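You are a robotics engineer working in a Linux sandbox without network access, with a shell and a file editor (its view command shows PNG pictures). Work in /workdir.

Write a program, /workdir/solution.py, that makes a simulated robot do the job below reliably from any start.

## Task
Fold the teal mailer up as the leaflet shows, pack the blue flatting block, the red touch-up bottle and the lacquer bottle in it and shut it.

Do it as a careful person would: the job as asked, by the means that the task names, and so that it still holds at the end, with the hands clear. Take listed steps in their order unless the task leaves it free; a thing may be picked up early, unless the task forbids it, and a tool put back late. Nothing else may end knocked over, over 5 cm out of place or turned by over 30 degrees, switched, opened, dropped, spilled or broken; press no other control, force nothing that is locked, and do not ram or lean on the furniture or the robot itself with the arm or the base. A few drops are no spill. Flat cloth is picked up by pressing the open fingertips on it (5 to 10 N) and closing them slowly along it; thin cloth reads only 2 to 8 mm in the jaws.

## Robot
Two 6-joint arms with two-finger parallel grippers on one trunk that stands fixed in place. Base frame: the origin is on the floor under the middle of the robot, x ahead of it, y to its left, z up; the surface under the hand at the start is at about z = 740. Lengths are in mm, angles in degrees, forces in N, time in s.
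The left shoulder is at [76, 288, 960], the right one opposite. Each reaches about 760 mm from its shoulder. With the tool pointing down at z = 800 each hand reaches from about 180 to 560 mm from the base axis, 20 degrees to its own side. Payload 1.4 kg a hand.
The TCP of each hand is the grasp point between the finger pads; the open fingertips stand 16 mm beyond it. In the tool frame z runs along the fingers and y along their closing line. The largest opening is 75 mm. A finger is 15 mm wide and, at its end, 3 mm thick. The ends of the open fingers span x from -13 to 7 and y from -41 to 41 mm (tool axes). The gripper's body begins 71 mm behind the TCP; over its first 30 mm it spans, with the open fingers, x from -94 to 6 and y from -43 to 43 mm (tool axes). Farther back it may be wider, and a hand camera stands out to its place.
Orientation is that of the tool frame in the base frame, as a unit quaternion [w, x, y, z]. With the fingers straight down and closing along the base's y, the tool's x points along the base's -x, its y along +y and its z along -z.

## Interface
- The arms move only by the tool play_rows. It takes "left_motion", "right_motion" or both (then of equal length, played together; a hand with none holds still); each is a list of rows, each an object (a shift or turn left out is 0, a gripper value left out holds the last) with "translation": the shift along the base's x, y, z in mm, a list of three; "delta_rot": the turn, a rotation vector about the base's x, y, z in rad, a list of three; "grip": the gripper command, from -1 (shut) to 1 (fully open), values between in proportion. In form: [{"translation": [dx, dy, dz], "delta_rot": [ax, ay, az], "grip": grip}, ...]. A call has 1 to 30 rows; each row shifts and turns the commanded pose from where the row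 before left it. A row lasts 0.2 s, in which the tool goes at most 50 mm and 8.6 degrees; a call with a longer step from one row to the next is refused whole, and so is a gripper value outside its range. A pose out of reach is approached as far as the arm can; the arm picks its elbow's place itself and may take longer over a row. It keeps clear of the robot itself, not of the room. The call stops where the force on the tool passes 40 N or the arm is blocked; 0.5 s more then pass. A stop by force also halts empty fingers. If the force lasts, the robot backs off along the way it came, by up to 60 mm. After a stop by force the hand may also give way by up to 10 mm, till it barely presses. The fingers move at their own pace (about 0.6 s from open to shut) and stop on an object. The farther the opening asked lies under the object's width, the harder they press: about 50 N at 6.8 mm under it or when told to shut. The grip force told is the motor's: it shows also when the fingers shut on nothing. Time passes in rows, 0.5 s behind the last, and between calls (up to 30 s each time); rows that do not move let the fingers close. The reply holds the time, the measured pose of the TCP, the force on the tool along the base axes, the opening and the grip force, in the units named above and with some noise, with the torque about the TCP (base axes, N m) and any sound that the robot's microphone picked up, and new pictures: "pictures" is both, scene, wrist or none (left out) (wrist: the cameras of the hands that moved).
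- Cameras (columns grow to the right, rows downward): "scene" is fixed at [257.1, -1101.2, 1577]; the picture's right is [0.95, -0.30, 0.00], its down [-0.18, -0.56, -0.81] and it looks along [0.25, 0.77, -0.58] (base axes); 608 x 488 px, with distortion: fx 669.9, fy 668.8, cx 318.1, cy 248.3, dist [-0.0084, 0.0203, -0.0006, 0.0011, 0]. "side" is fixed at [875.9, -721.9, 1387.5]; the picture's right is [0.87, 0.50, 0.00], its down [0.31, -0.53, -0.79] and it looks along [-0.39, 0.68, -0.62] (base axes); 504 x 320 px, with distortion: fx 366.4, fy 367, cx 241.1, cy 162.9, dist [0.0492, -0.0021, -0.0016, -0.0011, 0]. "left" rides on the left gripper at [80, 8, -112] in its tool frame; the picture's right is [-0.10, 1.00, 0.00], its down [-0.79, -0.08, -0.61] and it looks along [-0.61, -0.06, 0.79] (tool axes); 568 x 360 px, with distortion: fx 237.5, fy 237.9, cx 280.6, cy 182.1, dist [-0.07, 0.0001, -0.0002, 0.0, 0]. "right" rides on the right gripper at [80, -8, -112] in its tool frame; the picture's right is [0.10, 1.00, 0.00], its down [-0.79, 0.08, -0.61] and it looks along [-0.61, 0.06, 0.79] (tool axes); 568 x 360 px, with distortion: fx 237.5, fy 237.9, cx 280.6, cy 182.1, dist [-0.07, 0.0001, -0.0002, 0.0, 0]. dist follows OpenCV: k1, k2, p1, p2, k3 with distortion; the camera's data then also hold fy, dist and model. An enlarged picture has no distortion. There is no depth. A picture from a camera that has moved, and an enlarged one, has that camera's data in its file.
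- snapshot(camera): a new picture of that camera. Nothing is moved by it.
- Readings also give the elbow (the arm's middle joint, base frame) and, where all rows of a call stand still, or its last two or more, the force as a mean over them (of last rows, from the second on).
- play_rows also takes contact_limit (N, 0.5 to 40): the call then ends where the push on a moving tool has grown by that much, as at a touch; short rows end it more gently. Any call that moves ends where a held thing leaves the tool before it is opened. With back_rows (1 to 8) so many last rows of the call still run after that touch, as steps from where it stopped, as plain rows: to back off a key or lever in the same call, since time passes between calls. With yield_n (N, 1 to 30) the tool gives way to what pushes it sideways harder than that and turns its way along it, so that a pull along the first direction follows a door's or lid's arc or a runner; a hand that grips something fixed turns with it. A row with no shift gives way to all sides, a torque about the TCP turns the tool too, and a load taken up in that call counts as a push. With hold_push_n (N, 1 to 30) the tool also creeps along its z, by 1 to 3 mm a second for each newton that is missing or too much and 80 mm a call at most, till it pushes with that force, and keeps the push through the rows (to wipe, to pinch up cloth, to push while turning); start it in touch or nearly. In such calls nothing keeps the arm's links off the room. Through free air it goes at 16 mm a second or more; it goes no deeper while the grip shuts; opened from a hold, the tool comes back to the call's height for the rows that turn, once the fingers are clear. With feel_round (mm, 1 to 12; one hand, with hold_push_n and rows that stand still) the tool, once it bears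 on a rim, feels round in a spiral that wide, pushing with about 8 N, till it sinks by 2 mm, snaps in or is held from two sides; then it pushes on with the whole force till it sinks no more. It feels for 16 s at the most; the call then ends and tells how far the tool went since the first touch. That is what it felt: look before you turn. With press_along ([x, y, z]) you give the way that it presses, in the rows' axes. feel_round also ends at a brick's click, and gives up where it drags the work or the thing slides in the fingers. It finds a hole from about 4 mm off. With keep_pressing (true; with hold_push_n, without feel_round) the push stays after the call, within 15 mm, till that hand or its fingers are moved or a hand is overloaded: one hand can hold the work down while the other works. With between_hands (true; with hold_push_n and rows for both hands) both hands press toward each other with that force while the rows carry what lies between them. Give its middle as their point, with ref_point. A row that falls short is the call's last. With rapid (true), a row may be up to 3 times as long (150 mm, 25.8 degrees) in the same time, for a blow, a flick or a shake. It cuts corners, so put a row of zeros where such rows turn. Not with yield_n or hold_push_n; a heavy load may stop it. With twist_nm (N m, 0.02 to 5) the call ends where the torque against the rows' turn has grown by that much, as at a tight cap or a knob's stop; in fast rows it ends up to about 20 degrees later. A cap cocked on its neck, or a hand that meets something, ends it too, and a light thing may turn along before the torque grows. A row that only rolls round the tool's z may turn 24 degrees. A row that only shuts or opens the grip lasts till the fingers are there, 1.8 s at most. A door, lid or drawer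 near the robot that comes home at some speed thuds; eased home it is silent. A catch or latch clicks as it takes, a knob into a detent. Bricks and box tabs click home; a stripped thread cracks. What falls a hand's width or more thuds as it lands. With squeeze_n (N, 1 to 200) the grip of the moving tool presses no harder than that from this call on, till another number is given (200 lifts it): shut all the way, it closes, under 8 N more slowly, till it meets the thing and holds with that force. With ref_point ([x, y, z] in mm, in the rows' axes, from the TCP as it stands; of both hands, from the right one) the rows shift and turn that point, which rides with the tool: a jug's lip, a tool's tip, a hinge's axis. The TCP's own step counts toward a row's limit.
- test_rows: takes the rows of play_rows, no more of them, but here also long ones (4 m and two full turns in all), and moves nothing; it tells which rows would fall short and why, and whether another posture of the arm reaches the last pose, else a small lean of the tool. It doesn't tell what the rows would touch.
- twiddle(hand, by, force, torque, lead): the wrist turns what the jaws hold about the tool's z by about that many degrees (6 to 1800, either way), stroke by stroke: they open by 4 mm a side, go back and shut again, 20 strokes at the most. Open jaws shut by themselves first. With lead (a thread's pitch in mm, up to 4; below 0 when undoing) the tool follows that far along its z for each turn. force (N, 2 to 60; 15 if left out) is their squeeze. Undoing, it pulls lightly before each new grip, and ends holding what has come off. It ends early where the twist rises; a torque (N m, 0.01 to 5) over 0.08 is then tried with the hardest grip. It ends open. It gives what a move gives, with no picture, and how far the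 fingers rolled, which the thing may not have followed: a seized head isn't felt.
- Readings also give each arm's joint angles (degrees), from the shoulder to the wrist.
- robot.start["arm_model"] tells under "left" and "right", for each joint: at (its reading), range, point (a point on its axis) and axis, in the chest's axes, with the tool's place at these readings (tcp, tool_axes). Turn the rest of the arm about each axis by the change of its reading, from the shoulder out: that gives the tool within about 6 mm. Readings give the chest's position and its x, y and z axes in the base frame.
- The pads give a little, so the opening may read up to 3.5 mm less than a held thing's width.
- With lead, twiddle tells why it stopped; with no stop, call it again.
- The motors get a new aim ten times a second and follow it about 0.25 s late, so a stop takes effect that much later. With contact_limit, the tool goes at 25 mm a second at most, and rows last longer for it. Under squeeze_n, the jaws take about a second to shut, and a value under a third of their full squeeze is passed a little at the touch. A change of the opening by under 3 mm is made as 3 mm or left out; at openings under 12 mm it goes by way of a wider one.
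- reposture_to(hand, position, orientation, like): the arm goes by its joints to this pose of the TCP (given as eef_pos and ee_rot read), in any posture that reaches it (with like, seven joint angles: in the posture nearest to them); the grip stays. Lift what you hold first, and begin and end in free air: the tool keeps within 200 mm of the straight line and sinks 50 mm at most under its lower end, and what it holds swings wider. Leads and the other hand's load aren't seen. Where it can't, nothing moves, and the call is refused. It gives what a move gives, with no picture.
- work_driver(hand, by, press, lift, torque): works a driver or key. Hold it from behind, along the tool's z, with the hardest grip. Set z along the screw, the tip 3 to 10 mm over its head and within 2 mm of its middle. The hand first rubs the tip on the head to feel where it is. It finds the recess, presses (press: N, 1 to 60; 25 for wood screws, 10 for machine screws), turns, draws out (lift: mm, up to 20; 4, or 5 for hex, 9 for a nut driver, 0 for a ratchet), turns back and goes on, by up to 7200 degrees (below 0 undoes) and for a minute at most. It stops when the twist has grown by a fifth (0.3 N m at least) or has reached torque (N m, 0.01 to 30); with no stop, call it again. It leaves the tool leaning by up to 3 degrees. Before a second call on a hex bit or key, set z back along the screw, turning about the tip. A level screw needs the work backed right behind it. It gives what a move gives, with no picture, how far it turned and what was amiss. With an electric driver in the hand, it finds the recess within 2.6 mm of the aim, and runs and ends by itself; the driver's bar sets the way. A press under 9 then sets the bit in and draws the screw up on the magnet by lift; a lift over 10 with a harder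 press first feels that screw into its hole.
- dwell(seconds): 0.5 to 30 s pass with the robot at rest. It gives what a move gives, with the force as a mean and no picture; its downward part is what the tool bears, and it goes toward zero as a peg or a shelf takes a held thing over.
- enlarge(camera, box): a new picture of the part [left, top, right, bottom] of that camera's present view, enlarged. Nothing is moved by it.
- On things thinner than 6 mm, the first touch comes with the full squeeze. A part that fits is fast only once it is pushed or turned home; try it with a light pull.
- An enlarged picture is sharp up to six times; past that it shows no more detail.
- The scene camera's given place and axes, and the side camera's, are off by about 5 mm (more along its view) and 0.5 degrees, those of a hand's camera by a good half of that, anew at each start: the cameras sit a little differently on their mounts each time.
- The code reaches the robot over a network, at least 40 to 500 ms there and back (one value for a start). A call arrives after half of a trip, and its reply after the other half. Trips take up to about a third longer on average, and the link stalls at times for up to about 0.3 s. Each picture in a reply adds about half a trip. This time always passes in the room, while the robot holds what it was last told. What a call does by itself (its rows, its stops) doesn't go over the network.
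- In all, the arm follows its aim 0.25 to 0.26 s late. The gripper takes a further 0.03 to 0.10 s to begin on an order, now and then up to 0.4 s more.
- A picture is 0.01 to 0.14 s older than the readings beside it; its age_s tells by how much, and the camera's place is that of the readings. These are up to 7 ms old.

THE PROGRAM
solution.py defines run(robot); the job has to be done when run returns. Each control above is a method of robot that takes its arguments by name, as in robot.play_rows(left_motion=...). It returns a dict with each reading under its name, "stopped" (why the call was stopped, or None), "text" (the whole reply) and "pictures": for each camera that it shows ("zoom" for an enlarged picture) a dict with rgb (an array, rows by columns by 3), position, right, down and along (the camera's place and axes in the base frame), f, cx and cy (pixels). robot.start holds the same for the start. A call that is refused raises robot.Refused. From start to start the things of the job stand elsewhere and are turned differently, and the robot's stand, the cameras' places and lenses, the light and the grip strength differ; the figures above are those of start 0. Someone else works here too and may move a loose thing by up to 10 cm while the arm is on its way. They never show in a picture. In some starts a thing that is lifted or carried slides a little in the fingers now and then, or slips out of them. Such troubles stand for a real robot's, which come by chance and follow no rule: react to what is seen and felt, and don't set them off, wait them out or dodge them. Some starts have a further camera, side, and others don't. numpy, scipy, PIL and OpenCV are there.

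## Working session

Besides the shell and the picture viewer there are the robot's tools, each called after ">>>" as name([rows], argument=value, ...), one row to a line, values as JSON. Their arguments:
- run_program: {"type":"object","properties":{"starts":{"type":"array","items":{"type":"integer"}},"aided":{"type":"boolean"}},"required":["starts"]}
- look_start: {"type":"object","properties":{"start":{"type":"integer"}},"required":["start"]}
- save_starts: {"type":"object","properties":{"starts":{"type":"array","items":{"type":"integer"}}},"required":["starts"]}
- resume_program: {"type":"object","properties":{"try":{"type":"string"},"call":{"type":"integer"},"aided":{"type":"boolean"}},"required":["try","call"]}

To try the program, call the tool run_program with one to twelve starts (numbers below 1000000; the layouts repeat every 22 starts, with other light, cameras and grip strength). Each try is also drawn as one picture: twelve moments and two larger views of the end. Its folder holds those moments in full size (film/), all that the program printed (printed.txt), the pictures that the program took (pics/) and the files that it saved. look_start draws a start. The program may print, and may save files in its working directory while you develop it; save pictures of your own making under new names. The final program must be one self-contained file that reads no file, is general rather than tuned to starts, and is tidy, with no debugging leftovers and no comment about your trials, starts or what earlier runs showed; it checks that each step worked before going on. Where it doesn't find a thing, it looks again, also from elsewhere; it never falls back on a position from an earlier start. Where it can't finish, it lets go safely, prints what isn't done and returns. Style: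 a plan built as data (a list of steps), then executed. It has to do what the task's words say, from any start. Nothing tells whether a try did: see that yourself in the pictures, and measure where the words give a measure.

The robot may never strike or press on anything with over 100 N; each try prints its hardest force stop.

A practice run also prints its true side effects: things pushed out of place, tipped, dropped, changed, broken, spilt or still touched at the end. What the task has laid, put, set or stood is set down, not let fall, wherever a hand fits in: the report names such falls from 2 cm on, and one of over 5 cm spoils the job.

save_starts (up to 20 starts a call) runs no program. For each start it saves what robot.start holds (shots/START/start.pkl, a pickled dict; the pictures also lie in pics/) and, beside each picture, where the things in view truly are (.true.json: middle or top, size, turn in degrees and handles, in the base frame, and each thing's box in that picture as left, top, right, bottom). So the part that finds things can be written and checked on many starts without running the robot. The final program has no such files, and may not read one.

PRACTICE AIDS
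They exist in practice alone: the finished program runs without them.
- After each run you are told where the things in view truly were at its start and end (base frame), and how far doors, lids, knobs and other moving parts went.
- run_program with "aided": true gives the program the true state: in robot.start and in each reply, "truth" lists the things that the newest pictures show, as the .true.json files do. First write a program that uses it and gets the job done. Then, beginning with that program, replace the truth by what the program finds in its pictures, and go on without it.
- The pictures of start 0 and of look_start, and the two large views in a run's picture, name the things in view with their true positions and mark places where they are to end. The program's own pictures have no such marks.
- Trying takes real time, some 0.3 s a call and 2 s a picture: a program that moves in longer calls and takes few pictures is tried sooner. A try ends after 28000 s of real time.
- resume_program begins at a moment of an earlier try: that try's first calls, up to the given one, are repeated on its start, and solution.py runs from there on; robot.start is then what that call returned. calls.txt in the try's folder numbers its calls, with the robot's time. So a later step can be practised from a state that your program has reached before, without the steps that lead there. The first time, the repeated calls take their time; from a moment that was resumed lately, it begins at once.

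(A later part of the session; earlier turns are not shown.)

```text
truly, parts that move: teal mailer back wall turns from 90 (shut) to 0 (open) degrees: -0 at the start, -0.3 to 147.1 on the way, 91.2 at the end; teal mailer lid turns from 90 (shut) to 0 (open) degrees: -0 at the start, -11.1 to 91.5 on the way, 91.1 at the end; teal mailer left back ear turns from 90 (shut) to 0 (open) degrees: 0 at the start, -25.7 to 155.2 on the way, 89.4 at the end; teal mailer right back ear turns from 90 (shut) to 0 (open) degrees: 0 at the start, -25.7 to 164.6 on the way, 89.4 at the end; teal mailer left lid wing turns from 90 (shut) to 0 (open) degrees: 0 at the start, 0 to 152.9 on the way, 91 at the end; teal mailer right lid wing turns from 90 (shut) to 0 (open) degrees: 0 at the start, 0 to 155.3 on the way, 92.8 at the end; teal mailer tuck flap turns from 90 (shut) to 0 (open) degrees: -0 at the start, -0 to 141.8 on the way, 88.5 at the end; teal mailer left outer wall turns from 90 (shut) to 0 (open) degrees: -0 at the start, -0.3 to 90.4 on the way, 89.6 at the end

start 63: the program ran to its end; ended at 1135 s after 684 calls; force stops 0; side effects: none; picture: runs/100_start63/film.png
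truly, at the start (base frame, mm): teal mailer middle [364.0, -44.0, 741.0], turned -94.0 degrees; blue flatting block middle [562.0, -224.0, 750.0], turned 14.0 degrees; teal mailer inside top [368.0, -44.0, 743.0], turned -94.0 degrees; red touch-up bottle middle [395.0, 326.0, 760.0], turned -77.0 degrees; lacquer bottle middle [241.0, 212.0, 760.0], turned 159.0 degrees; teal mailer left inner wall middle [378.0, 145.0, 741.0], turned to -0.0 degrees (shut 90.0, open 0.0); teal mailer left front ear middle [292.0, 66.0, 741.0], turned to -0.0 degrees (shut 90.0, open 0.0); teal mailer left wall top middle [375.0, 110.0, 741.0], turned to -0.0 degrees (shut 90.0, open 0.0); teal mailer left outer wall middle [373.0, 75.0, 741.0], turned to -0.0 degrees (shut 90.0, open 0.0); teal mailer left back ear middle [451.0, 54.0, 741.0], turned to 0.0 degrees (shut 90.0, open 0.0); teal mailer front wall middle [283.0, -38.0, 741.0], turned to 0.0 degrees (shut 90.0, open 0.0); teal mailer right inner wall middle [351.0, -232.0, 741.0], turned to -0.0 degrees (shut 90.0, open 0.0); teal mailer back wall middle [446.0, -49.0, 741.0], turned to -0.0 degrees (shut 90.0, open 0.0); teal mailer right wall top middle [353.0, -198.0, 741.0], turned to -0.0 degrees (shut 90.0, open 0.0); teal mailer left lid wing middle [531.0, 43.0, 741.0], turned to 0.0 degrees (shut 90.0, open 0.0); teal mailer right front ear middle [277.0, -141.0, 741.0], turned to -0.0 degrees (shut 90.0, open 0.0)
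truly, at the end (base frame, mm): teal mailer middle [381.0, -5.0, 741.0], turned -91.0 degrees; blue flatting block middle [382.0, -36.0, 753.0], turned -1.0 degrees; teal mailer inside top [385.0, -5.0, 743.0], turned -91.0 degrees; red touch-up bottle middle [396.0, 32.0, 763.0], turned -76.0 degrees; lacquer bottle middle [367.0, 18.0, 763.0], turned -136.0 degrees; teal mailer right wall top middle [380.0, -88.0, 807.0], turned to 89.7 degrees (shut 90.0, open 0.0); teal mailer left wall top middle [382.0, 77.0, 806.0], turned to 93.4 degrees (shut 90.0, open 0.0); teal mailer right front ear middle [352.0, -87.0, 773.0], turned to 89.4 degrees (shut 90.0, open 0.0); teal mailer right outer wall middle [380.0, -91.0, 774.0], turned to 89.6 degrees (shut 90.0, open 0.0); teal mailer left front ear middle [354.0, 78.0, 773.0], turned to 89.4 degrees (shut 90.0, open 0.0); teal mailer right inner wall middle [380.0, -84.0, 775.0], turned to 89.6 degrees (shut 90.0, open 0.0); teal mailer right lid wing middle [382.0, -80.0, 781.0], turned to 89.9 degrees (shut 90.0, open 0.0); teal mailer left outer wall middle [382.0, 81.0, 774.0], turned to 89.6 degrees (shut 90.0, open 0.0); teal mailer left inner wall middle [382.0, 74.0, 774.0], turned to 86.0 degrees (shut 90.0, open 0.0); teal mailer right back ear middle [407.0, -88.0, 772.0], turned to 89.4 degrees (shut 90.0, open 0.0); teal mailer left lid wing middle [384.0, 67.0, 781.0], turned to 94.9 degrees (shut 90.0, open 0.0)
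truly, parts that move: teal mailer left inner wall turns from 90 (shut) to 0 (open) degrees: -0 at the start, -0 to 110.8 on the way, 86 at the end; teal mailer left front ear turns from 90 (shut) to 0 (open) degrees: -0 at the start, -10.1 to 159.8 on the way, 89.4 at the end; teal mailer left wall top turns from 90 (shut) to 0 (open) degrees: -0 at the start, -0.4 to 99.1 on the way, 93.4 at the end; teal mailer left outer wall turns from 90 (shut) to 0 (open) degrees: -0 at the start, -0.4 to 90.5 on the way, 89.6 at the end; teal mailer left back ear turns from 90 (shut) to 0 (open) degrees: 0 at the start, -19.8 to 157.5 on the way, 89.4 at the end; teal mailer front wall turns from 90 (shut) to 0 (open) degrees: 0 at the start, -12.8 to 139.8 on the way, 89.2 at the end; teal mailer right inner wall turns from 90 (shut) to 0 (open) degrees: -0 at the start, -0 to 111 on the way, 89.6 at the end; teal mailer back wall turns from 90 (shut) to 0 (open) degrees: -0 at the start, -0.1 to 145 on the way, 91.2 at the end

start 64: the program ran to its end; ended at 1207 s after 667 calls; force stops 1, the hardest at 40 N; side effects: none; picture: runs/100_start64/film.png
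truly, at the start (base frame, mm): teal mailer middle [490.0, -247.0, 741.0], turned -54.0 degrees; blue flatting block middle [302.0, -336.0, 750.0], turned 119.0 degrees; teal mailer inside top [493.0, -244.0, 743.0], turned -54.0 degrees; red touch-up bottle middle [409.0, 134.0, 760.0], turned -87.0 degrees; lacquer bottle middle [429.0, -5.0, 760.0], turned -73.0 degrees; teal mailer left front ear middle [364.0, -209.0, 741.0], turned to -0.0 degrees (shut 90.0, open 0.0); teal mailer front wall middle [424.0, -294.0, 741.0], turned to 0.0 degrees (shut 90.0, open 0.0); teal mailer left inner wall middle [380.0, -93.0, 741.0], turned to -0.0 degrees (shut 90.0, open 0.0); teal mailer left outer wall middle [421.0, -150.0, 741.0], turned to -0.0 degrees (shut 90.0, open 0.0); teal mailer left wall top middle [400.0, -121.0, 741.0], turned to -0.0 degrees (shut 90.0, open 0.0); teal mailer right front ear middle [486.0, -378.0, 741.0], turned to -0.0 degrees (shut 90.0, open 0.0); teal mailer left back ear middle [494.0, -116.0, 741.0], turned to 0.0 degrees (shut 90.0, open 0.0); teal mailer back wall middle [556.0, -199.0, 741.0], turned to -0.0 degrees (shut 90.0, open 0.0); teal mailer right outer wall middle [559.0, -343.0, 741.0], turned to -0.0 degrees (shut 90.0, open 0.0); teal mailer right wall top middle [580.0, -372.0, 741.0], turned to -0.0 degrees (shut 90.0, open 0.0); teal mailer left lid wing middle [563.0, -73.0, 741.0], turned to 0.0 degrees (shut 90.0, open 0.0)
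truly, at the end (base frame, mm): teal mailer middle [399.0, -5.0, 741.0], turned -91.0 degrees; blue flatting block middle [399.0, -39.0, 753.0], turned 180.0 degrees; teal mailer right wall top middle [398.0, -88.0, 807.0], turned to 89.6 degrees (shut 90.0, open 0.0); teal mailer right front ear middle [370.0, -88.0, 773.0], turned to 89.4 degrees (shut 90.0, open 0.0); teal mailer right outer wall middle [398.0, -91.0, 774.0], turned to 89.6 degrees (shut 90.0, open 0.0); teal mailer left wall top middle [399.0, 77.0, 806.0], turned to 90.5 degrees (shut 90.0, open 0.0); teal mailer right inner wall middle [398.0, -84.0, 775.0], turned to 89.8 degrees (shut 90.0, open 0.0); teal mailer right lid wing middle [400.0, -80.0, 781.0], turned to 90.0 degrees (shut 90.0, open 0.0); teal mailer left front ear middle [372.0, 77.0, 773.0], turned to 89.4 degrees (shut 90.0, open 0.0); teal mailer right back ear middle [425.0, -88.0, 772.0], turned to 89.4 degrees (shut 90.0, open 0.0); teal mailer left outer wall middle [400.0, 81.0, 774.0], turned to 89.6 degrees (shut 90.0, open 0.0); teal mailer left inner wall middle [399.0, 73.0, 775.0], turned to 88.9 degrees (shut 90.0, open 0.0); teal mailer left lid wing middle [401.0, 69.0, 781.0], turned to 89.5 degrees (shut 90.0, open 0.0); teal mailer left back ear middle [426.0, 77.0, 772.0], turned to 89.4 degrees (shut 90.0, open 0.0); teal mailer lid middle [399.0, -5.0, 804.0], turned to 91.5 degrees (shut 90.0, open 0.0); teal mailer front wall middle [349.0, -5.0, 774.0], turned to 89.2 degrees (shut 90.0, open 0.0)
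truly, parts that move: teal mailer left front ear turns from 90 (shut) to 0 (open) degrees: -0 at the start, -7 to 149.9 on the way, 89.4 at the end; teal mailer front wall turns from 90 (shut) to 0 (open) degrees: 0 at the start, -15.7 to 137.9 on the way, 89.2 at the end; teal mailer left inner wall turns from 90 (shut) to 0 (open) degrees: -0 at the start, -0 to 109.8 on the way, 88.9 at the end; teal mailer left outer wall turns from 90 (shut) to 0 (open) degrees: -0 at the start, -0.2 to 90.4 on the way, 89.6 at the end; teal mailer left wall top turns from 90 (shut) to 0 (open) degrees: -0 at the start, -0.4 to 99 on the way, 90.5 at the end; teal mailer right front ear turns from 90 (shut) to 0 (open) degrees: -0 at the start, -7 to 154.3 on the way, 89.4 at the end; teal mailer left back ear turns from 90 (shut) to 0 (open) degrees: 0 at the start, -20.4 to 153.6 on the way, 89.4 at the end; teal mailer back wall turns from 90 (shut) to 0 (open) degrees: -0 at the start, -0.2 to 145.2 on the way, 91.2 at the end

start 65: the program ran to its end; ended at 779 s after 529 calls; force stops 0; side effects: none; picture: runs/100_start65/film.png
truly, at the start (base frame, mm): teal mailer middle [505.0, 110.0, 741.0], turned 121.0 degrees; blue flatting block middle [372.0, -231.0, 750.0], turned 23.0 degrees; teal mailer inside top [502.0, 108.0, 743.0], turned 121.0 degrees; red touch-up bottle middle [361.0, 356.0, 760.0], turned -7.0 degrees; lacquer bottle middle [527.0, 444.0, 760.0], turned 86.0 degrees; teal mailer tuck flap middle [302.0, -13.0, 741.0], turned to -0.0 degrees (shut 90.0, open 0.0); teal mailer right inner wall middle [407.0, 272.0, 741.0], turned to -0.0 degrees (shut 90.0, open 0.0); teal mailer right wall top middle [425.0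, 242.0, 741.0], turned to -0.0 degrees (shut 90.0, open 0.0); teal mailer right back ear middle [383.0, 157.0, 741.0], turned to 0.0 degrees (shut 90.0, open 0.0); teal mailer lid middle [367.0, 26.0, 741.0], turned to -0.0 degrees (shut 90.0, open 0.0); teal mailer right outer wall middle [444.0, 211.0, 741.0], turned to -0.0 degrees (shut 90.0, open 0.0); teal mailer right lid wing middle [317.0, 110.0, 741.0], turned to 0.0 degrees (shut 90.0, open 0.0); teal mailer left lid wing middle [418.0, -58.0, 741.0], turned to 0.0 degrees (shut 90.0, open 0.0); teal mailer right front ear middle [520.0, 240.0, 741.0], turned to -0.0 degrees (shut 90.0, open 0.0); teal mailer back wall middle [435.0, 67.0, 741.0], turned to -0.0 degrees (shut 90.0, open 0.0); teal mailer left back ear middle [490.0, -21.0, 741.0], turned to 0.0 degrees (shut 90.0, open 0.0)
truly, at the end (base frame, mm): teal mailer middle [499.0, 119.0, 742.0], turned 123.0 degrees; blue flatting block middle [591.0, -318.0, 750.0], turned -3.0 degrees; teal mailer inside top [495.0, 117.0, 743.0], turned 123.0 degrees; red touch-up bottle middle [383.0, 435.0, 760.0], turned 5.0 degrees; lacquer bottle middle [502.0, 434.0, 760.0], turned 86.0 degrees; teal mailer right inner wall middle [395.0, 277.0, 743.0], turned to 0.3 degrees (shut 90.0, open 0.0); teal mailer right wall top middle [414.0, 248.0, 742.0], turned to 0.4 degrees (shut 90.0, open 0.0); teal mailer right outer wall middle [434.0, 218.0, 742.0], turned to 0.7 degrees (shut 90.0, open 0.0); teal mailer right back ear middle [375.0, 162.0, 742.0], turned to 0.7 degrees (shut 90.0, open 0.0); teal mailer right lid wing middle [310.0, 113.0, 742.0], turned to 1.0 degrees (shut 90.0, open 0.0); teal mailer right front ear middle [508.0, 250.0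, 742.0], turned to 1.4 degrees (shut 90.0, open 0.0); teal mailer back wall middle [430.0, 74.0, 742.0], turned to 0.3 degrees (shut 90.0, open 0.0); teal mailer left lid wing middle [418.0, -51.0, 742.0], turned to -0.0 degrees (shut 90.0, open 0.0); teal mailer lid middle [364.0, 30.0, 742.0], turned to -0.5 degrees (shut 90.0, open 0.0); teal mailer front wall middle [566.0, 164.0, 742.0], turned to 0.4 degrees (shut 90.0, open 0.0); teal mailer tuck flap middle [300.0, -12.0, 742.0], turned to 0.3 degrees (shut 90.0, open 0.0)
truly, parts that move: teal mailer tuck flap turns from 90 (shut) to 0 (open) degrees: -0 at the start, -1.8 to 0.3 on the way, 0.3 at the end; teal mailer right inner wall turns from 90 (shut) to 0 (open) degrees: -0 at the start, -0 to 0.3 on the way, 0.3 at the end; teal mailer right wall top turns from 90 (shut) to 0 (open) degrees: -0 at the start, -0 to 0.4 on the way, 0.4 at the end; teal mailer right back ear turns from 90 (shut) to 0 (open) degrees: 0 at the start, 0 to 0.7 on the way, 0.7 at the end; teal mailer lid turns from 90 (shut) to 0 (open) degrees: -0 at the start, -1.8 to -0 on the way, -0.5 at the end; teal mailer right outer wall turns from 90 (shut) to 0 (open) degrees: -0 at the start, -0 to 0.7 on the way, 0.7 at the end; teal mailer right lid wing turns from 90 (shut) to 0 (open) degrees: 0 at the start, 0 to 1 on the way, 1 at the end; teal mailer left lid wing turns from 90 (shut) to 0 (open) degrees: 0 at the start, 0 to 0 on the way, -0 at the end
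Could not turn the blank to face the robot: the blank would not turn to face the robot
Could not turn the blank to face the robot: the blank would not turn to face the robot
Could not turn the blank to face the robot: the blank would not turn to face the robot

start 66: the program ran to its end; ended at 1246 s after 707 calls; force stops 1, the hardest at 40 N; side effects: none; picture: runs/100_start66/film.png
truly, at the start (base frame, mm): teal mailer middle [500.0, -141.0, 741.0], turned -15.0 degrees; blue flatting block middle [496.0, -311.0, 750.0], turned -150.0 degrees; teal mailer inside top [501.0, -137.0, 743.0], turned -15.0 degrees; red touch-up bottle middle [708.0, 124.0, 760.0], turned 0.0 degrees; lacquer bottle middle [380.0, 35.0, 760.0], turned -9.0 degrees; teal mailer left front ear middle [379.0, -191.0, 741.0], turned to -0.0 degrees (shut 90.0, open 0.0); teal mailer left wall top middle [351.0, -101.0, 741.0], turned to -0.0 degrees (shut 90.0, open 0.0); teal mailer left outer wall middle [386.0, -110.0, 741.0], turned to -0.0 degrees (shut 90.0, open 0.0); teal mailer left inner wall middle [318.0, -92.0, 741.0], turned to -0.0 degrees (shut 90.0, open 0.0); teal mailer front wall middle [479.0, -219.0, 741.0], turned to 0.0 degrees (shut 90.0, open 0.0); teal mailer left lid wing middle [447.0, 40.0, 741.0], turned to 0.0 degrees (shut 90.0, open 0.0); teal mailer left back ear middle [421.0, -37.0, 741.0], turned to 0.0 degrees (shut 90.0, open 0.0); teal mailer right front ear middle [580.0, -245.0, 741.0], turned to -0.0 degrees (shut 90.0, open 0.0); teal mailer back wall middle [522.0, -62.0, 741.0], turned to -0.0 degrees (shut 90.0, open 0.0); teal mailer lid middle [542.0, 15.0, 741.0], turned to -0.0 degrees (shut 90.0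, open 0.0); teal mailer tuck flap middle [562.0, 88.0, 741.0], turned to -0.0 degrees (shut 90.0, open 0.0)
truly, at the end (base frame, mm): teal mailer middle [396.0, -14.0, 741.0], turned -94.0 degrees; blue flatting block middle [394.0, -45.0, 753.0], turned 176.0 degrees; teal mailer inside top [400.0, -14.0, 743.0], turned -94.0 degrees; red touch-up bottle middle [414.0, 21.0, 763.0], turned 8.0 degrees; lacquer bottle middle [384.0, 11.0, 763.0], turned 30.0 degrees; teal mailer right wall top middle [390.0, -96.0, 806.0], turned to 90.5 degrees (shut 90.0, open 0.0); teal mailer right front ear middle [362.0, -94.0, 773.0], turned to 89.4 degrees (shut 90.0, open 0.0); teal mailer left wall top middle [402.0, 69.0, 807.0], turned to 90.0 degrees (shut 90.0, open 0.0); teal mailer right outer wall middle [390.0, -100.0, 774.0], turned to 89.6 degrees (shut 90.0, open 0.0); teal mailer right inner wall middle [390.0, -92.0, 775.0], turned to 88.8 degrees (shut 90.0, open 0.0); teal mailer right lid wing middle [393.0, -88.0, 781.0], turned to 91.2 degrees (shut 90.0, open 0.0); teal mailer left front ear middle [374.0, 71.0, 773.0], turned to 89.4 degrees (shut 90.0, open 0.0); teal mailer right back ear middle [417.0, -98.0, 772.0], turned to 89.5 degrees (shut 90.0, open 0.0); teal mailer left outer wall middle [402.0, 72.0, 774.0], turned to 89.6 degrees (shut 90.0, open 0.0); teal mailer left inner wall middle [402.0, 65.0, 775.0], turned to 89.3 degrees (shut 90.0, open 0.0); teal mailer left lid wing middle [403.0, 60.0, 781.0], turned to 90.7 degrees (shut 90.0, open 0.0)
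truly, parts that move: teal mailer left front ear turns from 90 (shut) to 0 (open) degrees: -0 at the start, -10.8 to 150.6 on the way, 89.4 at the end; teal mailer left wall top turns from 90 (shut) to 0 (open) degrees: -0 at the start, -0.4 to 98.5 on the way, 90 at the end; teal mailer left outer wall turns from 90 (shut) to 0 (open) degrees: -0 at the start, -0.2 to 90.4 on the way, 89.6 at the end; teal mailer left inner wall turns from 90 (shut) to 0 (open) degrees: -0 at the start, -0 to 111 on the way, 89.3 at the end; teal mailer front wall turns from 90 (shut) to 0 (open) degrees: 0 at the start, -16.5 to 140.2 on the way, 89.2 at the end; teal mailer left lid wing turns from 90 (shut) to 0 (open) degrees: 0 at the start, 0 to 153.8 on the way, 90.7 at the end; teal mailer left back ear turns from 90 (shut) to 0 (open) degrees: 0 at the start, -14.5 to 154.2 on the way, 89.4 at the end; teal mailer right front ear turns from 90 (shut) to 0 (open) degrees: -0 at the start, -10.8 to 148.8 on the way, 89.4 at the end

start 67: the program ran to its end; ended at 1278 s after 728 calls; force stops 0; side effects: none; picture: runs/100_start67/film.png
truly, at the start (base frame, mm): teal mailer middle [477.0, 5.0, 741.0], turned -141.0 degrees; blue flatting block middle [521.0, -408.0, 750.0], turned 161.0 degrees; teal mailer inside top [480.0, 2.0, 743.0], turned -141.0 degrees; red touch-up bottle middle [383.0, 147.0, 760.0], turned 161.0 degrees; lacquer bottle middle [496.0, 266.0, 760.0], turned -123.0 degrees; teal mailer right inner wall middle [331.0, -115.0, 741.0], turned to -0.0 degrees (shut 90.0, open 0.0); teal mailer right wall top middle [358.0, -93.0, 741.0], turned to -0.0 degrees (shut 90.0, open 0.0); teal mailer right back ear middle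 [448.0, -123.0, 741.0], turned to 0.0 degrees (shut 90.0, open 0.0); teal mailer right outer wall middle [386.0, -70.0, 741.0], turned to -0.0 degrees (shut 90.0, open 0.0); teal mailer right lid wing middle [503.0, -182.0, 741.0], turned to 0.0 degrees (shut 90.0, open 0.0); teal mailer right front ear middle [346.0, 1.0, 741.0], turned to -0.0 degrees (shut 90.0, open 0.0); teal mailer back wall middle [529.0, -58.0, 741.0], turned to -0.0 degrees (shut 90.0, open 0.0); teal mailer front wall middle [426.0, 68.0, 741.0], turned to 0.0 degrees (shut 90.0, open 0.0); teal mailer lid middle [580.0, -120.0, 741.0], turned to -0.0 degrees (shut 90.0, open 0.0); teal mailer left front ear middle [507.0, 133.0, 741.0], turned to -0.0 degrees (shut 90.0, open 0.0); teal mailer tuck flap middle [628.0, -179.0, 741.0], turned to -0.0 degrees (shut 90.0, open 0.0)
truly, at the end (base frame, mm): teal mailer middle [392.0, -11.0, 741.0], turned -91.0 degrees; teal mailer inside top [396.0, -11.0, 743.0], turned -91.0 degrees; red touch-up bottle middle [418.0, 25.0, 763.0], turned -172.0 degrees; lacquer bottle middle [381.0, 16.0, 763.0], turned -122.0 degrees; teal mailer right wall top middle [391.0, -93.0, 806.0], turned to 91.9 degrees (shut 90.0, open 0.0); teal mailer right front ear middle [363.0, -93.0, 773.0], turned to 89.4 degrees (shut 90.0, open 0.0); teal mailer right outer wall middle [391.0, -97.0, 774.0], turned to 89.6 degrees (shut 90.0, open 0.0); teal mailer right inner wall middle [391.0, -90.0, 775.0], turned to 87.5 degrees (shut 90.0, open 0.0); teal mailer right lid wing middle [393.0, -85.0, 781.0], turned to 89.9 degrees (shut 90.0, open 0.0); teal mailer left wall top middle [394.0, 72.0, 806.0], turned to 90.7 degrees (shut 90.0, open 0.0); teal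 mailer left front ear middle [366.0, 73.0, 773.0], turned to 89.4 degrees (shut 90.0, open 0.0); teal mailer left outer wall middle [394.0, 75.0, 774.0], turned to 89.6 degrees (shut 90.0, open 0.0); teal mailer left inner wall middle [394.0, 68.0, 775.0], turned to 88.6 degrees (shut 90.0, open 0.0); teal mailer left lid wing middle [396.0, 63.0, 781.0], turned to 91.7 degrees (shut 90.0, open 0.0); teal mailer left back ear middle [421.0, 71.0, 772.0], turned to 89.4 degrees (shut 90.0, open 0.0); teal mailer lid middle [393.0, -11.0, 804.0], turned to 91.5 degrees (shut 90.0, open 0.0)
truly, parts that move: teal mailer right inner wall turns from 90 (shut) to 0 (open) degrees: -0 at the start, -0 to 108.4 on the way, 87.5 at the end; teal mailer right wall top turns from 90 (shut) to 0 (open) degrees: -0 at the start, -0.8 to 98.7 on the way, 91.9 at the end; teal mailer right back ear turns from 90 (shut) to 0 (open) degrees: 0 at the start, -26.9 to 162.9 on the way, 89.4 at the end; teal mailer right outer wall turns from 90 (shut) to 0 (open) degrees: -0 at the start, -2.1 to 90.5 on the way, 89.6 at the end; teal mailer right lid wing turns from 90 (shut) to 0 (open) degrees: 0 at the start, 0 to 153.5 on the way, 89.9 at the end; teal mailer right front ear turns from 90 (shut) to 0 (open) degrees: -0 at the start, -9.6 to 159.4 on the way, 89.4 at the end; teal mailer back wall turns from 90 (shut) to 0 (open) degrees: -0 at the start, -0.2 to 147.4 on the way, 91.2 at the end; teal mailer front wall turns from 90 (shut) to 0 (open) degrees: 0 at the start, -16 to 139.6 on the way, 89.2 at the end

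start 68: the program ran to its end; ended at 1336 s after 707 calls; force stops 0; side effects: none; picture: runs/100_start68/film.png
truly, at the start (base frame, mm): teal mailer middle [503.0, -72.0, 741.0], turned -144.0 degrees; blue flatting block middle [398.0, -443.0, 750.0], turned -26.0 degrees; teal mailer inside top [505.0, -75.0, 743.0], turned -144.0 degrees; red touch-up bottle middle [426.0, 88.0, 760.0], turned -51.0 degrees; lacquer bottle middle [363.0, 53.0, 760.0], turned 44.0 degrees; teal mailer right inner wall middle [349.0, -182.0, 741.0], turned to -0.0 degrees (shut 90.0, open 0.0); teal mailer right wall top middle [377.0, -162.0, 741.0], turned to -0.0 degrees (shut 90.0, open 0.0); teal mailer right outer wall middle [406.0, -141.0, 741.0], turned to -0.0 degrees (shut 90.0, open 0.0); teal mailer right back ear middle [465.0, -197.0, 741.0], turned to 0.0 degrees (shut 90.0, open 0.0); teal mailer right front ear middle [372.0, -67.0, 741.0], turned to -0.0 degrees (shut 90.0, open 0.0); teal mailer right lid wing middle [517.0, -260.0, 741.0], turned to 0.0 degrees (shut 90.0, open 0.0); teal mailer front wall middle [456.0, -6.0, 741.0], turned to 0.0 degrees (shut 90.0, open 0.0); teal mailer back wall middle [550.0, -138.0, 741.0], turned to -0.0 degrees (shut 90.0, open 0.0); teal mailer lid middle [597.0, -203.0, 741.0], turned to -0.0 degrees (shut 90.0, open 0.0); teal mailer left front ear middle [541.0, 54.0, 741.0], turned to -0.0 degrees (shut 90.0, open 0.0); teal mailer tuck flap middle [641.0, -265.0, 741.0], turned to -0.0 degrees (shut 90.0, open 0.0)
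truly, at the end (base frame, mm): teal mailer middle [397.0, -7.0, 741.0], turned -92.0 degrees; blue flatting block middle [394.0, -41.0, 753.0], turned -2.0 degrees; teal mailer inside top [401.0, -7.0, 743.0], turned -92.0 degrees; red touch-up bottle middle [421.0, 28.0, 763.0], turned -22.0 degrees; lacquer bottle middle [386.0, 19.0, 763.0], turned 77.0 degrees; teal mailer right wall top middle [394.0, -89.0, 807.0], turned to 90.0 degrees (shut 90.0, open 0.0); teal mailer left wall top middle [401.0, 76.0, 806.0], turned to 93.0 degrees (shut 90.0, open 0.0); teal mailer right front ear middle [366.0, -88.0, 773.0], turned to 89.4 degrees (shut 90.0, open 0.0); teal mailer left front ear middle [373.0, 77.0, 773.0], turned to 89.4 degrees (shut 90.0, open 0.0); teal mailer right outer wall middle [394.0, -93.0, 774.0], turned to 89.6 degrees (shut 90.0, open 0.0); teal mailer left outer wall middle [401.0, 79.0, 774.0], turned to 89.6 degrees (shut 90.0, open 0.0); teal mailer right inner wall middle [394.0, -86.0, 775.0], turned to 89.4 degrees (shut 90.0, open 0.0); teal mailer right lid wing middle [396.0, -82.0, 781.0], turned to 89.1 degrees (shut 90.0, open 0.0); teal mailer left inner wall middle [400.0, 72.0, 775.0], turned to 86.4 degrees (shut 90.0, open 0.0); teal mailer left lid wing middle [402.0, 66.0, 781.0], turned to 92.9 degrees (shut 90.0, open 0.0); teal mailer right back ear middle [421.0, -90.0, 772.0], turned to 89.5 degrees (shut 90.0, open 0.0)
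truly, parts that move: teal mailer right inner wall turns from 90 (shut) to 0 (open) degrees: -0 at the start, -0 to 111.1 on the way, 89.4 at the end; teal mailer right wall top turns from 90 (shut) to 0 (open) degrees: -0 at the start, -1.1 to 98.4 on the way, 90 at the end; teal mailer right outer wall turns from 90 (shut) to 0 (open) degrees: -0 at the start, -2.1 to 90.6 on the way, 89.6 at the end; teal mailer right back ear turns from 90 (shut) to 0 (open) degrees: 0 at the start, -21.7 to 163.2 on the way, 89.5 at the end; teal mailer right front ear turns from 90 (shut) to 0 (open) degrees: -0 at the start, -10.9 to 160.3 on the way, 89.4 at the end; teal mailer right lid wing turns from 90 (shut) to 0 (open) degrees: 0 at the start, 0 to 151.3 on the way, 89.1 at the end; teal mailer front wall turns from 90 (shut) to 0 (open) degrees: 0 at the start, -17.7 to 140.2 on the way, 89.2 at the end; teal mailer back wall turns from 90 (shut) to 0 (open) degrees: -0 at the start, -0.3 to 145.7 on the way, 91.2 at the end

start 69: the program ran to its end; ended at 1196 s after 641 calls; force stops 0; side effects: none; picture: runs/100_start69/film.png
truly, at the start (base frame, mm): teal mailer middle [435.0, 15.0, 741.0], turned -77.0 degrees; blue flatting block middle [364.0, -286.0, 750.0], turned -155.0 degrees; teal mailer inside top [438.0, 16.0, 743.0], turned -77.0 degrees; red touch-up bottle middle [362.0, 437.0, 760.0], turned 96.0 degrees; lacquer bottle middle [283.0, 208.0, 760.0], turned 169.0 degrees; teal mailer left inner wall middle [392.0, 200.0, 741.0], turned to -0.0 degrees (shut 90.0, open 0.0); teal mailer left wall top middle [400.0, 166.0, 741.0], turned to -0.0 degrees (shut 90.0, open 0.0); teal mailer left front ear middle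 [333.0, 99.0, 741.0], turned to -0.0 degrees (shut 90.0, open 0.0); teal mailer left outer wall middle [408.0, 131.0, 741.0], turned to -0.0 degrees (shut 90.0, open 0.0); teal mailer front wall middle [355.0, -3.0, 741.0], turned to 0.0 degrees (shut 90.0, open 0.0); teal mailer right front ear middle [380.0, -104.0, 741.0], turned to -0.0 degrees (shut 90.0, open 0.0); teal mailer left back ear middle [489.0, 134.0, 741.0], turned to 0.0 degrees (shut 90.0, open 0.0); teal mailer right outer wall middle [461.0, -100.0, 741.0], turned to -0.0 degrees (shut 90.0, open 0.0); teal mailer left lid wing middle [569.0, 147.0, 741.0], turned to 0.0 degrees (shut 90.0, open 0.0); teal mailer right wall top middle [469.0, -135.0, 741.0], turned to -0.0 degrees (shut 90.0, open 0.0); teal mailer back wall middle [514.0, 34.0, 741.0], turned to -0.0 degrees (shut 90.0, open 0.0)
truly, at the end (base frame, mm): teal mailer middle [386.0, -10.0, 741.0], turned -93.0 degrees; blue flatting block middle [381.0, -43.0, 753.0], turned 178.0 degrees; teal mailer inside top [390.0, -10.0, 743.0], turned -93.0 degrees; red touch-up bottle middle [407.0, 27.0, 763.0], turned 71.0 degrees; lacquer bottle middle [376.0, 20.0, 763.0], turned -172.0 degrees; teal mailer right wall top middle [381.0, -92.0, 806.0], turned to 93.0 degrees (shut 90.0, open 0.0); teal mailer right outer wall middle [381.0, -95.0, 774.0], turned to 89.6 degrees (shut 90.0, open 0.0); teal mailer left wall top middle [390.0, 73.0, 806.0], turned to 90.8 degrees (shut 90.0, open 0.0); teal mailer right inner wall middle [382.0, -88.0, 775.0], turned to 86.3 degrees (shut 90.0, open 0.0); teal mailer right lid wing middle [384.0, -83.0, 781.0], turned to 91.5 degrees (shut 90.0, open 0.0); teal mailer right back ear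 middle [408.0, -93.0, 772.0], turned to 89.4 degrees (shut 90.0, open 0.0); teal mailer left front ear middle [362.0, 74.0, 773.0], turned to 89.4 degrees (shut 90.0, open 0.0); teal mailer left outer wall middle [390.0, 76.0, 774.0], turned to 89.6 degrees (shut 90.0, open 0.0); teal mailer left inner wall middle [390.0, 69.0, 775.0], turned to 88.5 degrees (shut 90.0, open 0.0); teal mailer left lid wing middle [391.0, 63.0, 781.0], turned to 94.1 degrees (shut 90.0, open 0.0); teal mailer left back ear middle [417.0, 72.0, 772.0], turned to 89.4 degrees (shut 90.0, open 0.0)
truly, parts that move: teal mailer left inner wall turns from 90 (shut) to 0 (open) degrees: -0 at the start, -0.1 to 110.3 on the way, 88.5 at the end; teal mailer left wall top turns from 90 (shut) to 0 (open) degrees: -0 at the start, -0.4 to 98.1 on the way, 90.8 at the end; teal mailer left front ear turns from 90 (shut) to 0 (open) degrees: -0 at the start, -3.8 to 156.7 on the way, 89.4 at the end; teal mailer left outer wall turns from 90 (shut) to 0 (open) degrees: -0 at the start, -0.2 to 90.4 on the way, 89.6 at the end; teal mailer front wall turns from 90 (shut) to 0 (open) degrees: 0 at the start, -15.8 to 136.6 on the way, 89.2 at the end; teal mailer right front ear turns from 90 (shut) to 0 (open) degrees: -0 at the start, -3.8 to 158.7 on the way, 89.4 at the end; teal mailer left back ear turns from 90 (shut) to 0 (open) degrees: 0 at the start, -22.6 to 151.7 on the way, 89.4 at the end; teal mailer right outer wall turns from 90 (shut) to 0 (open) degrees: -0 at the start, -1.8 to 90.5 on the way, 89.6 at the end

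start 70: the program ran to its end; ended at 585 s after 338 calls; force stops 1, the hardest at 40 N; side effects: kit box right front ear is still touched; picture: runs/100_start70/film.png
truly, at the start (base frame, mm): teal mailer middle [510.0, -59.0, 741.0], turned 12.0 degrees; blue flatting block middle [335.0, -209.0, 750.0], turned 5.0 degrees; teal mailer inside top [509.0, -55.0, 743.0], turned 12.0 degrees; red touch-up bottle middle [433.0, 292.0, 760.0], turned 147.0 degrees; lacquer bottle middle [573.0, 200.0, 760.0], turned 3.0 degrees; teal mailer left inner wall middle [325.0, -98.0, 741.0], turned to -0.0 degrees (shut 90.0, open 0.0); teal mailer left wall top middle [359.0, -91.0, 741.0], turned to -0.0 degrees (shut 90.0, open 0.0); teal mailer left outer wall middle [394.0, -83.0, 741.0], turned to -0.0 degrees (shut 90.0, open 0.0); teal mailer left front ear middle [425.0, -159.0, 741.0], turned to -0.0 degrees (shut 90.0, open 0.0); teal mailer left back ear middle [392.0, -2.0, 741.0], turned to 0.0 degrees (shut 90.0, open 0.0); teal mailer left lid wing middle [380.0, 78.0, 741.0], turned to 0.0 degrees (shut 90.0, open 0.0); teal mailer front wall middle [527.0, -138.0, 741.0], turned to 0.0 degrees (shut 90.0, open 0.0); teal mailer back wall middle [493.0, 21.0, 741.0], turned to -0.0 degrees (shut 90.0, open 0.0); teal mailer lid middle [476.0, 99.0, 741.0], turned to -0.0 degrees (shut 90.0, open 0.0); teal mailer right front ear middle [628.0, -115.0, 741.0], turned to -0.0 degrees (shut 90.0, open 0.0); teal mailer right outer wall middle [626.0, -34.0, 741.0], turned to -0.0 degrees (shut 90.0, open 0.0)
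truly, at the end (base frame, mm): teal mailer middle [287.0, 12.0, 742.0], turned -149.0 degrees; blue flatting block middle [577.0, -323.0, 750.0], turned -3.0 degrees; teal mailer inside top [290.0, 9.0, 744.0], turned -149.0 degrees; red touch-up bottle middle [454.0, 435.0, 760.0], turned 168.0 degrees; lacquer bottle middle [568.0, 432.0, 760.0], turned 28.0 degrees; teal mailer right lid wing middle [238.0, -98.0, 851.0], turned to 0.4 degrees (shut 90.0, open 0.0); teal mailer tuck flap middle [336.0, -71.0, 923.0], turned to -7.2 degrees (shut 90.0, open 0.0); teal mailer left front ear middle [345.0, 117.0, 772.0], turned to -0.7 degrees (shut 90.0, open 0.0); teal mailer lid middle [322.0, -47.0, 852.0], turned to -14.0 degrees (shut 90.0, open 0.0); teal mailer right back ear middle [228.0, -89.0, 772.0], turned to -11.7 degrees (shut 90.0, open 0.0); teal mailer front wall middle [256.0, 63.0, 772.0], turned to 71.2 degrees (shut 90.0, open 0.0); teal mailer left wall top middle [419.0, 93.0, 744.0], turned to -0.4 degrees (shut 90.0, open 0.0); teal mailer left inner wall middle [449.0, 111.0, 744.0], turned to 0.4 degrees (shut 90.0, open 0.0); teal mailer left outer wall middle [389.0, 74.0, 743.0], turned to -0.1 degrees (shut 90.0, open 0.0); teal mailer back wall middle [314.0, -32.0, 775.0], turned to 85.1 degrees (shut 90.0, open 0.0); teal mailer left lid wing middle [406.0, 4.0, 853.0], turned to 0.9 degrees (shut 90.0, open 0.0)
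truly, parts that move: teal mailer left inner wall turns from 90 (shut) to 0 (open) degrees: -0 at the start, -0 to 0.5 on the way, 0.4 at the end; teal mailer left wall top turns from 90 (shut) to 0 (open) degrees: -0 at the start, -0.5 to 0.1 on the way, -0.4 at the end; teal mailer left outer wall turns from 90 (shut) to 0 (open) degrees: -0 at the start, -0.3 to 0.7 on the way, -0.1 at the end; teal mailer left front ear turns from 90 (shut) to 0 (open) degrees: -0 at the start, -8.8 to 0.9 on the way, -0.7 at the end; teal mailer left back ear turns from 90 (shut) to 0 (open) degrees: 0 at the start, -25.8 to 1.4 on the way, -11.8 at the end; teal mailer left lid wing turns from 90 (shut) to 0 (open) degrees: 0 at the start, 0 to 1.3 on the way, 0.9 at the end; teal mailer front wall turns from 90 (shut) to 0 (open) degrees: 0 at the start, -13.6 to 139.4 on the way, 71.2 at the end; teal mailer back wall turns from 90 (shut) to 0 (open) degrees: -0 at the start, -0.6 to 147.1 on the way, 85.1 at the end
Could not fold the left front ear in: the right hand missed the front wall
Could not fold the left front ear in: the right hand missed the front wall
Could not fold the left front ear in: the right hand missed the front wall

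start 71: the program ran to its end; ended at 1241 s after 713 calls; force stops 1, the hardest at 40 N; side effects: none; picture: runs/100_start71/film.png
truly, at the start (base frame, mm): teal mailer middle [481.0, 28.0, 741.0], turned -48.0 degrees; blue flatting block middle [435.0, -362.0, 750.0], turned 55.0 degrees; teal mailer inside top [484.0, 30.0, 743.0], turned -48.0 degrees; red touch-up bottle middle [398.0, 280.0, 760.0], turned -3.0 degrees; lacquer bottle middle [496.0, 311.0, 760.0], turned -118.0 degrees; teal mailer left inner wall middle [354.0, 168.0, 741.0], turned to -0.0 degrees (shut 90.0, open 0.0); teal mailer left wall top middle [378.0, 142.0, 741.0], turned to -0.0 degrees (shut 90.0, open 0.0); teal mailer left outer wall middle [402.0, 116.0, 741.0], turned to -0.0 degrees (shut 90.0, open 0.0); teal mailer left back ear middle [471.0, 158.0, 741.0], turned to 0.0 degrees (shut 90.0, open 0.0); teal mailer left lid wing middle [535.0, 208.0, 741.0], turned to 0.0 degrees (shut 90.0, open 0.0); teal mailer left front ear middle [352.0, 51.0, 741.0], turned to -0.0 degrees (shut 90.0, open 0.0); teal mailer back wall middle [542.0, 82.0, 741.0], turned to -0.0 degrees (shut 90.0, open 0.0); teal mailer front wall middle [421.0, -27.0, 741.0], turned to 0.0 degrees (shut 90.0, open 0.0); teal mailer lid middle [601.0, 136.0, 741.0], turned to -0.0 degrees (shut 90.0, open 0.0); teal mailer right front ear middle [491.0, -103.0, 741.0], turned to -0.0 degrees (shut 90.0, open 0.0); teal mailer tuck flap middle [658.0, 186.0, 741.0], turned to -0.0 degrees (shut 90.0, open 0.0)
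truly, at the end (base frame, mm): teal mailer middle [406.0, -41.0, 741.0], turned -95.0 degrees; blue flatting block middle [397.0, -71.0, 753.0], turned -3.0 degrees; teal mailer inside top [410.0, -41.0, 743.0], turned -95.0 degrees; red touch-up bottle middle [433.0, -3.0, 763.0], turned -5.0 degrees; lacquer bottle middle [401.0, -12.0, 763.0], turned -126.0 degrees; teal mailer right wall top middle [399.0, -123.0, 806.0], turned to 93.3 degrees (shut 90.0, open 0.0); teal mailer right front ear middle [371.0, -121.0, 773.0], turned to 89.4 degrees (shut 90.0, open 0.0); teal mailer right outer wall middle [399.0, -126.0, 774.0], turned to 89.6 degrees (shut 90.0, open 0.0); teal mailer right inner wall middle [399.0, -119.0, 774.0], turned to 86.1 degrees (shut 90.0, open 0.0); teal mailer right lid wing middle [402.0, -113.0, 781.0], turned to 93.7 degrees (shut 90.0, open 0.0); teal mailer right back ear middle [426.0, -125.0, 772.0], turned to 89.7 degrees (shut 90.0, open 0.0); teal mailer left wall top middle [413.0, 42.0, 807.0], turned to 89.9 degrees (shut 90.0, open 0.0); teal mailer left front ear middle [385.0, 44.0, 773.0], turned to 89.4 degrees (shut 90.0, open 0.0); teal mailer left outer wall middle [413.0, 45.0, 774.0], turned to 89.6 degrees (shut 90.0, open 0.0); teal mailer left inner wall middle [412.0, 38.0, 775.0], turned to 89.4 degrees (shut 90.0, open 0.0); teal mailer left lid wing middle [414.0, 34.0, 781.0], turned to 89.1 degrees (shut 90.0, open 0.0)
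truly, parts that move: teal mailer left inner wall turns from 90 (shut) to 0 (open) degrees: -0 at the start, -0 to 110.5 on the way, 89.4 at the end; teal mailer left wall top turns from 90 (shut) to 0 (open) degrees: -0 at the start, -0.5 to 98.2 on the way, 89.9 at the end; teal mailer left outer wall turns from 90 (shut) to 0 (open) degrees: -0 at the start, -0.6 to 90.4 on the way, 89.6 at the end; teal mailer left back ear turns from 90 (shut) to 0 (open) degrees: 0 at the start, -17.3 to 147.5 on the way, 89.4 at the end; teal mailer left lid wing turns from 90 (shut) to 0 (open) degrees: 0 at the start, 0 to 150.3 on the way, 89.1 at the end; teal mailer left front ear turns from 90 (shut) to 0 (open) degrees: -0 at the start, -6 to 164.2 on the way, 89.4 at the end; teal mailer back wall turns from 90 (shut) to 0 (open) degrees: -0 at the start, -0.6 to 144 on the way, 91.1 at the end; teal mailer front wall turns from 90 (shut) to 0 (open) degrees: 0 at the start, -8.2 to 137.6 on the way, 89.2 at the end
```

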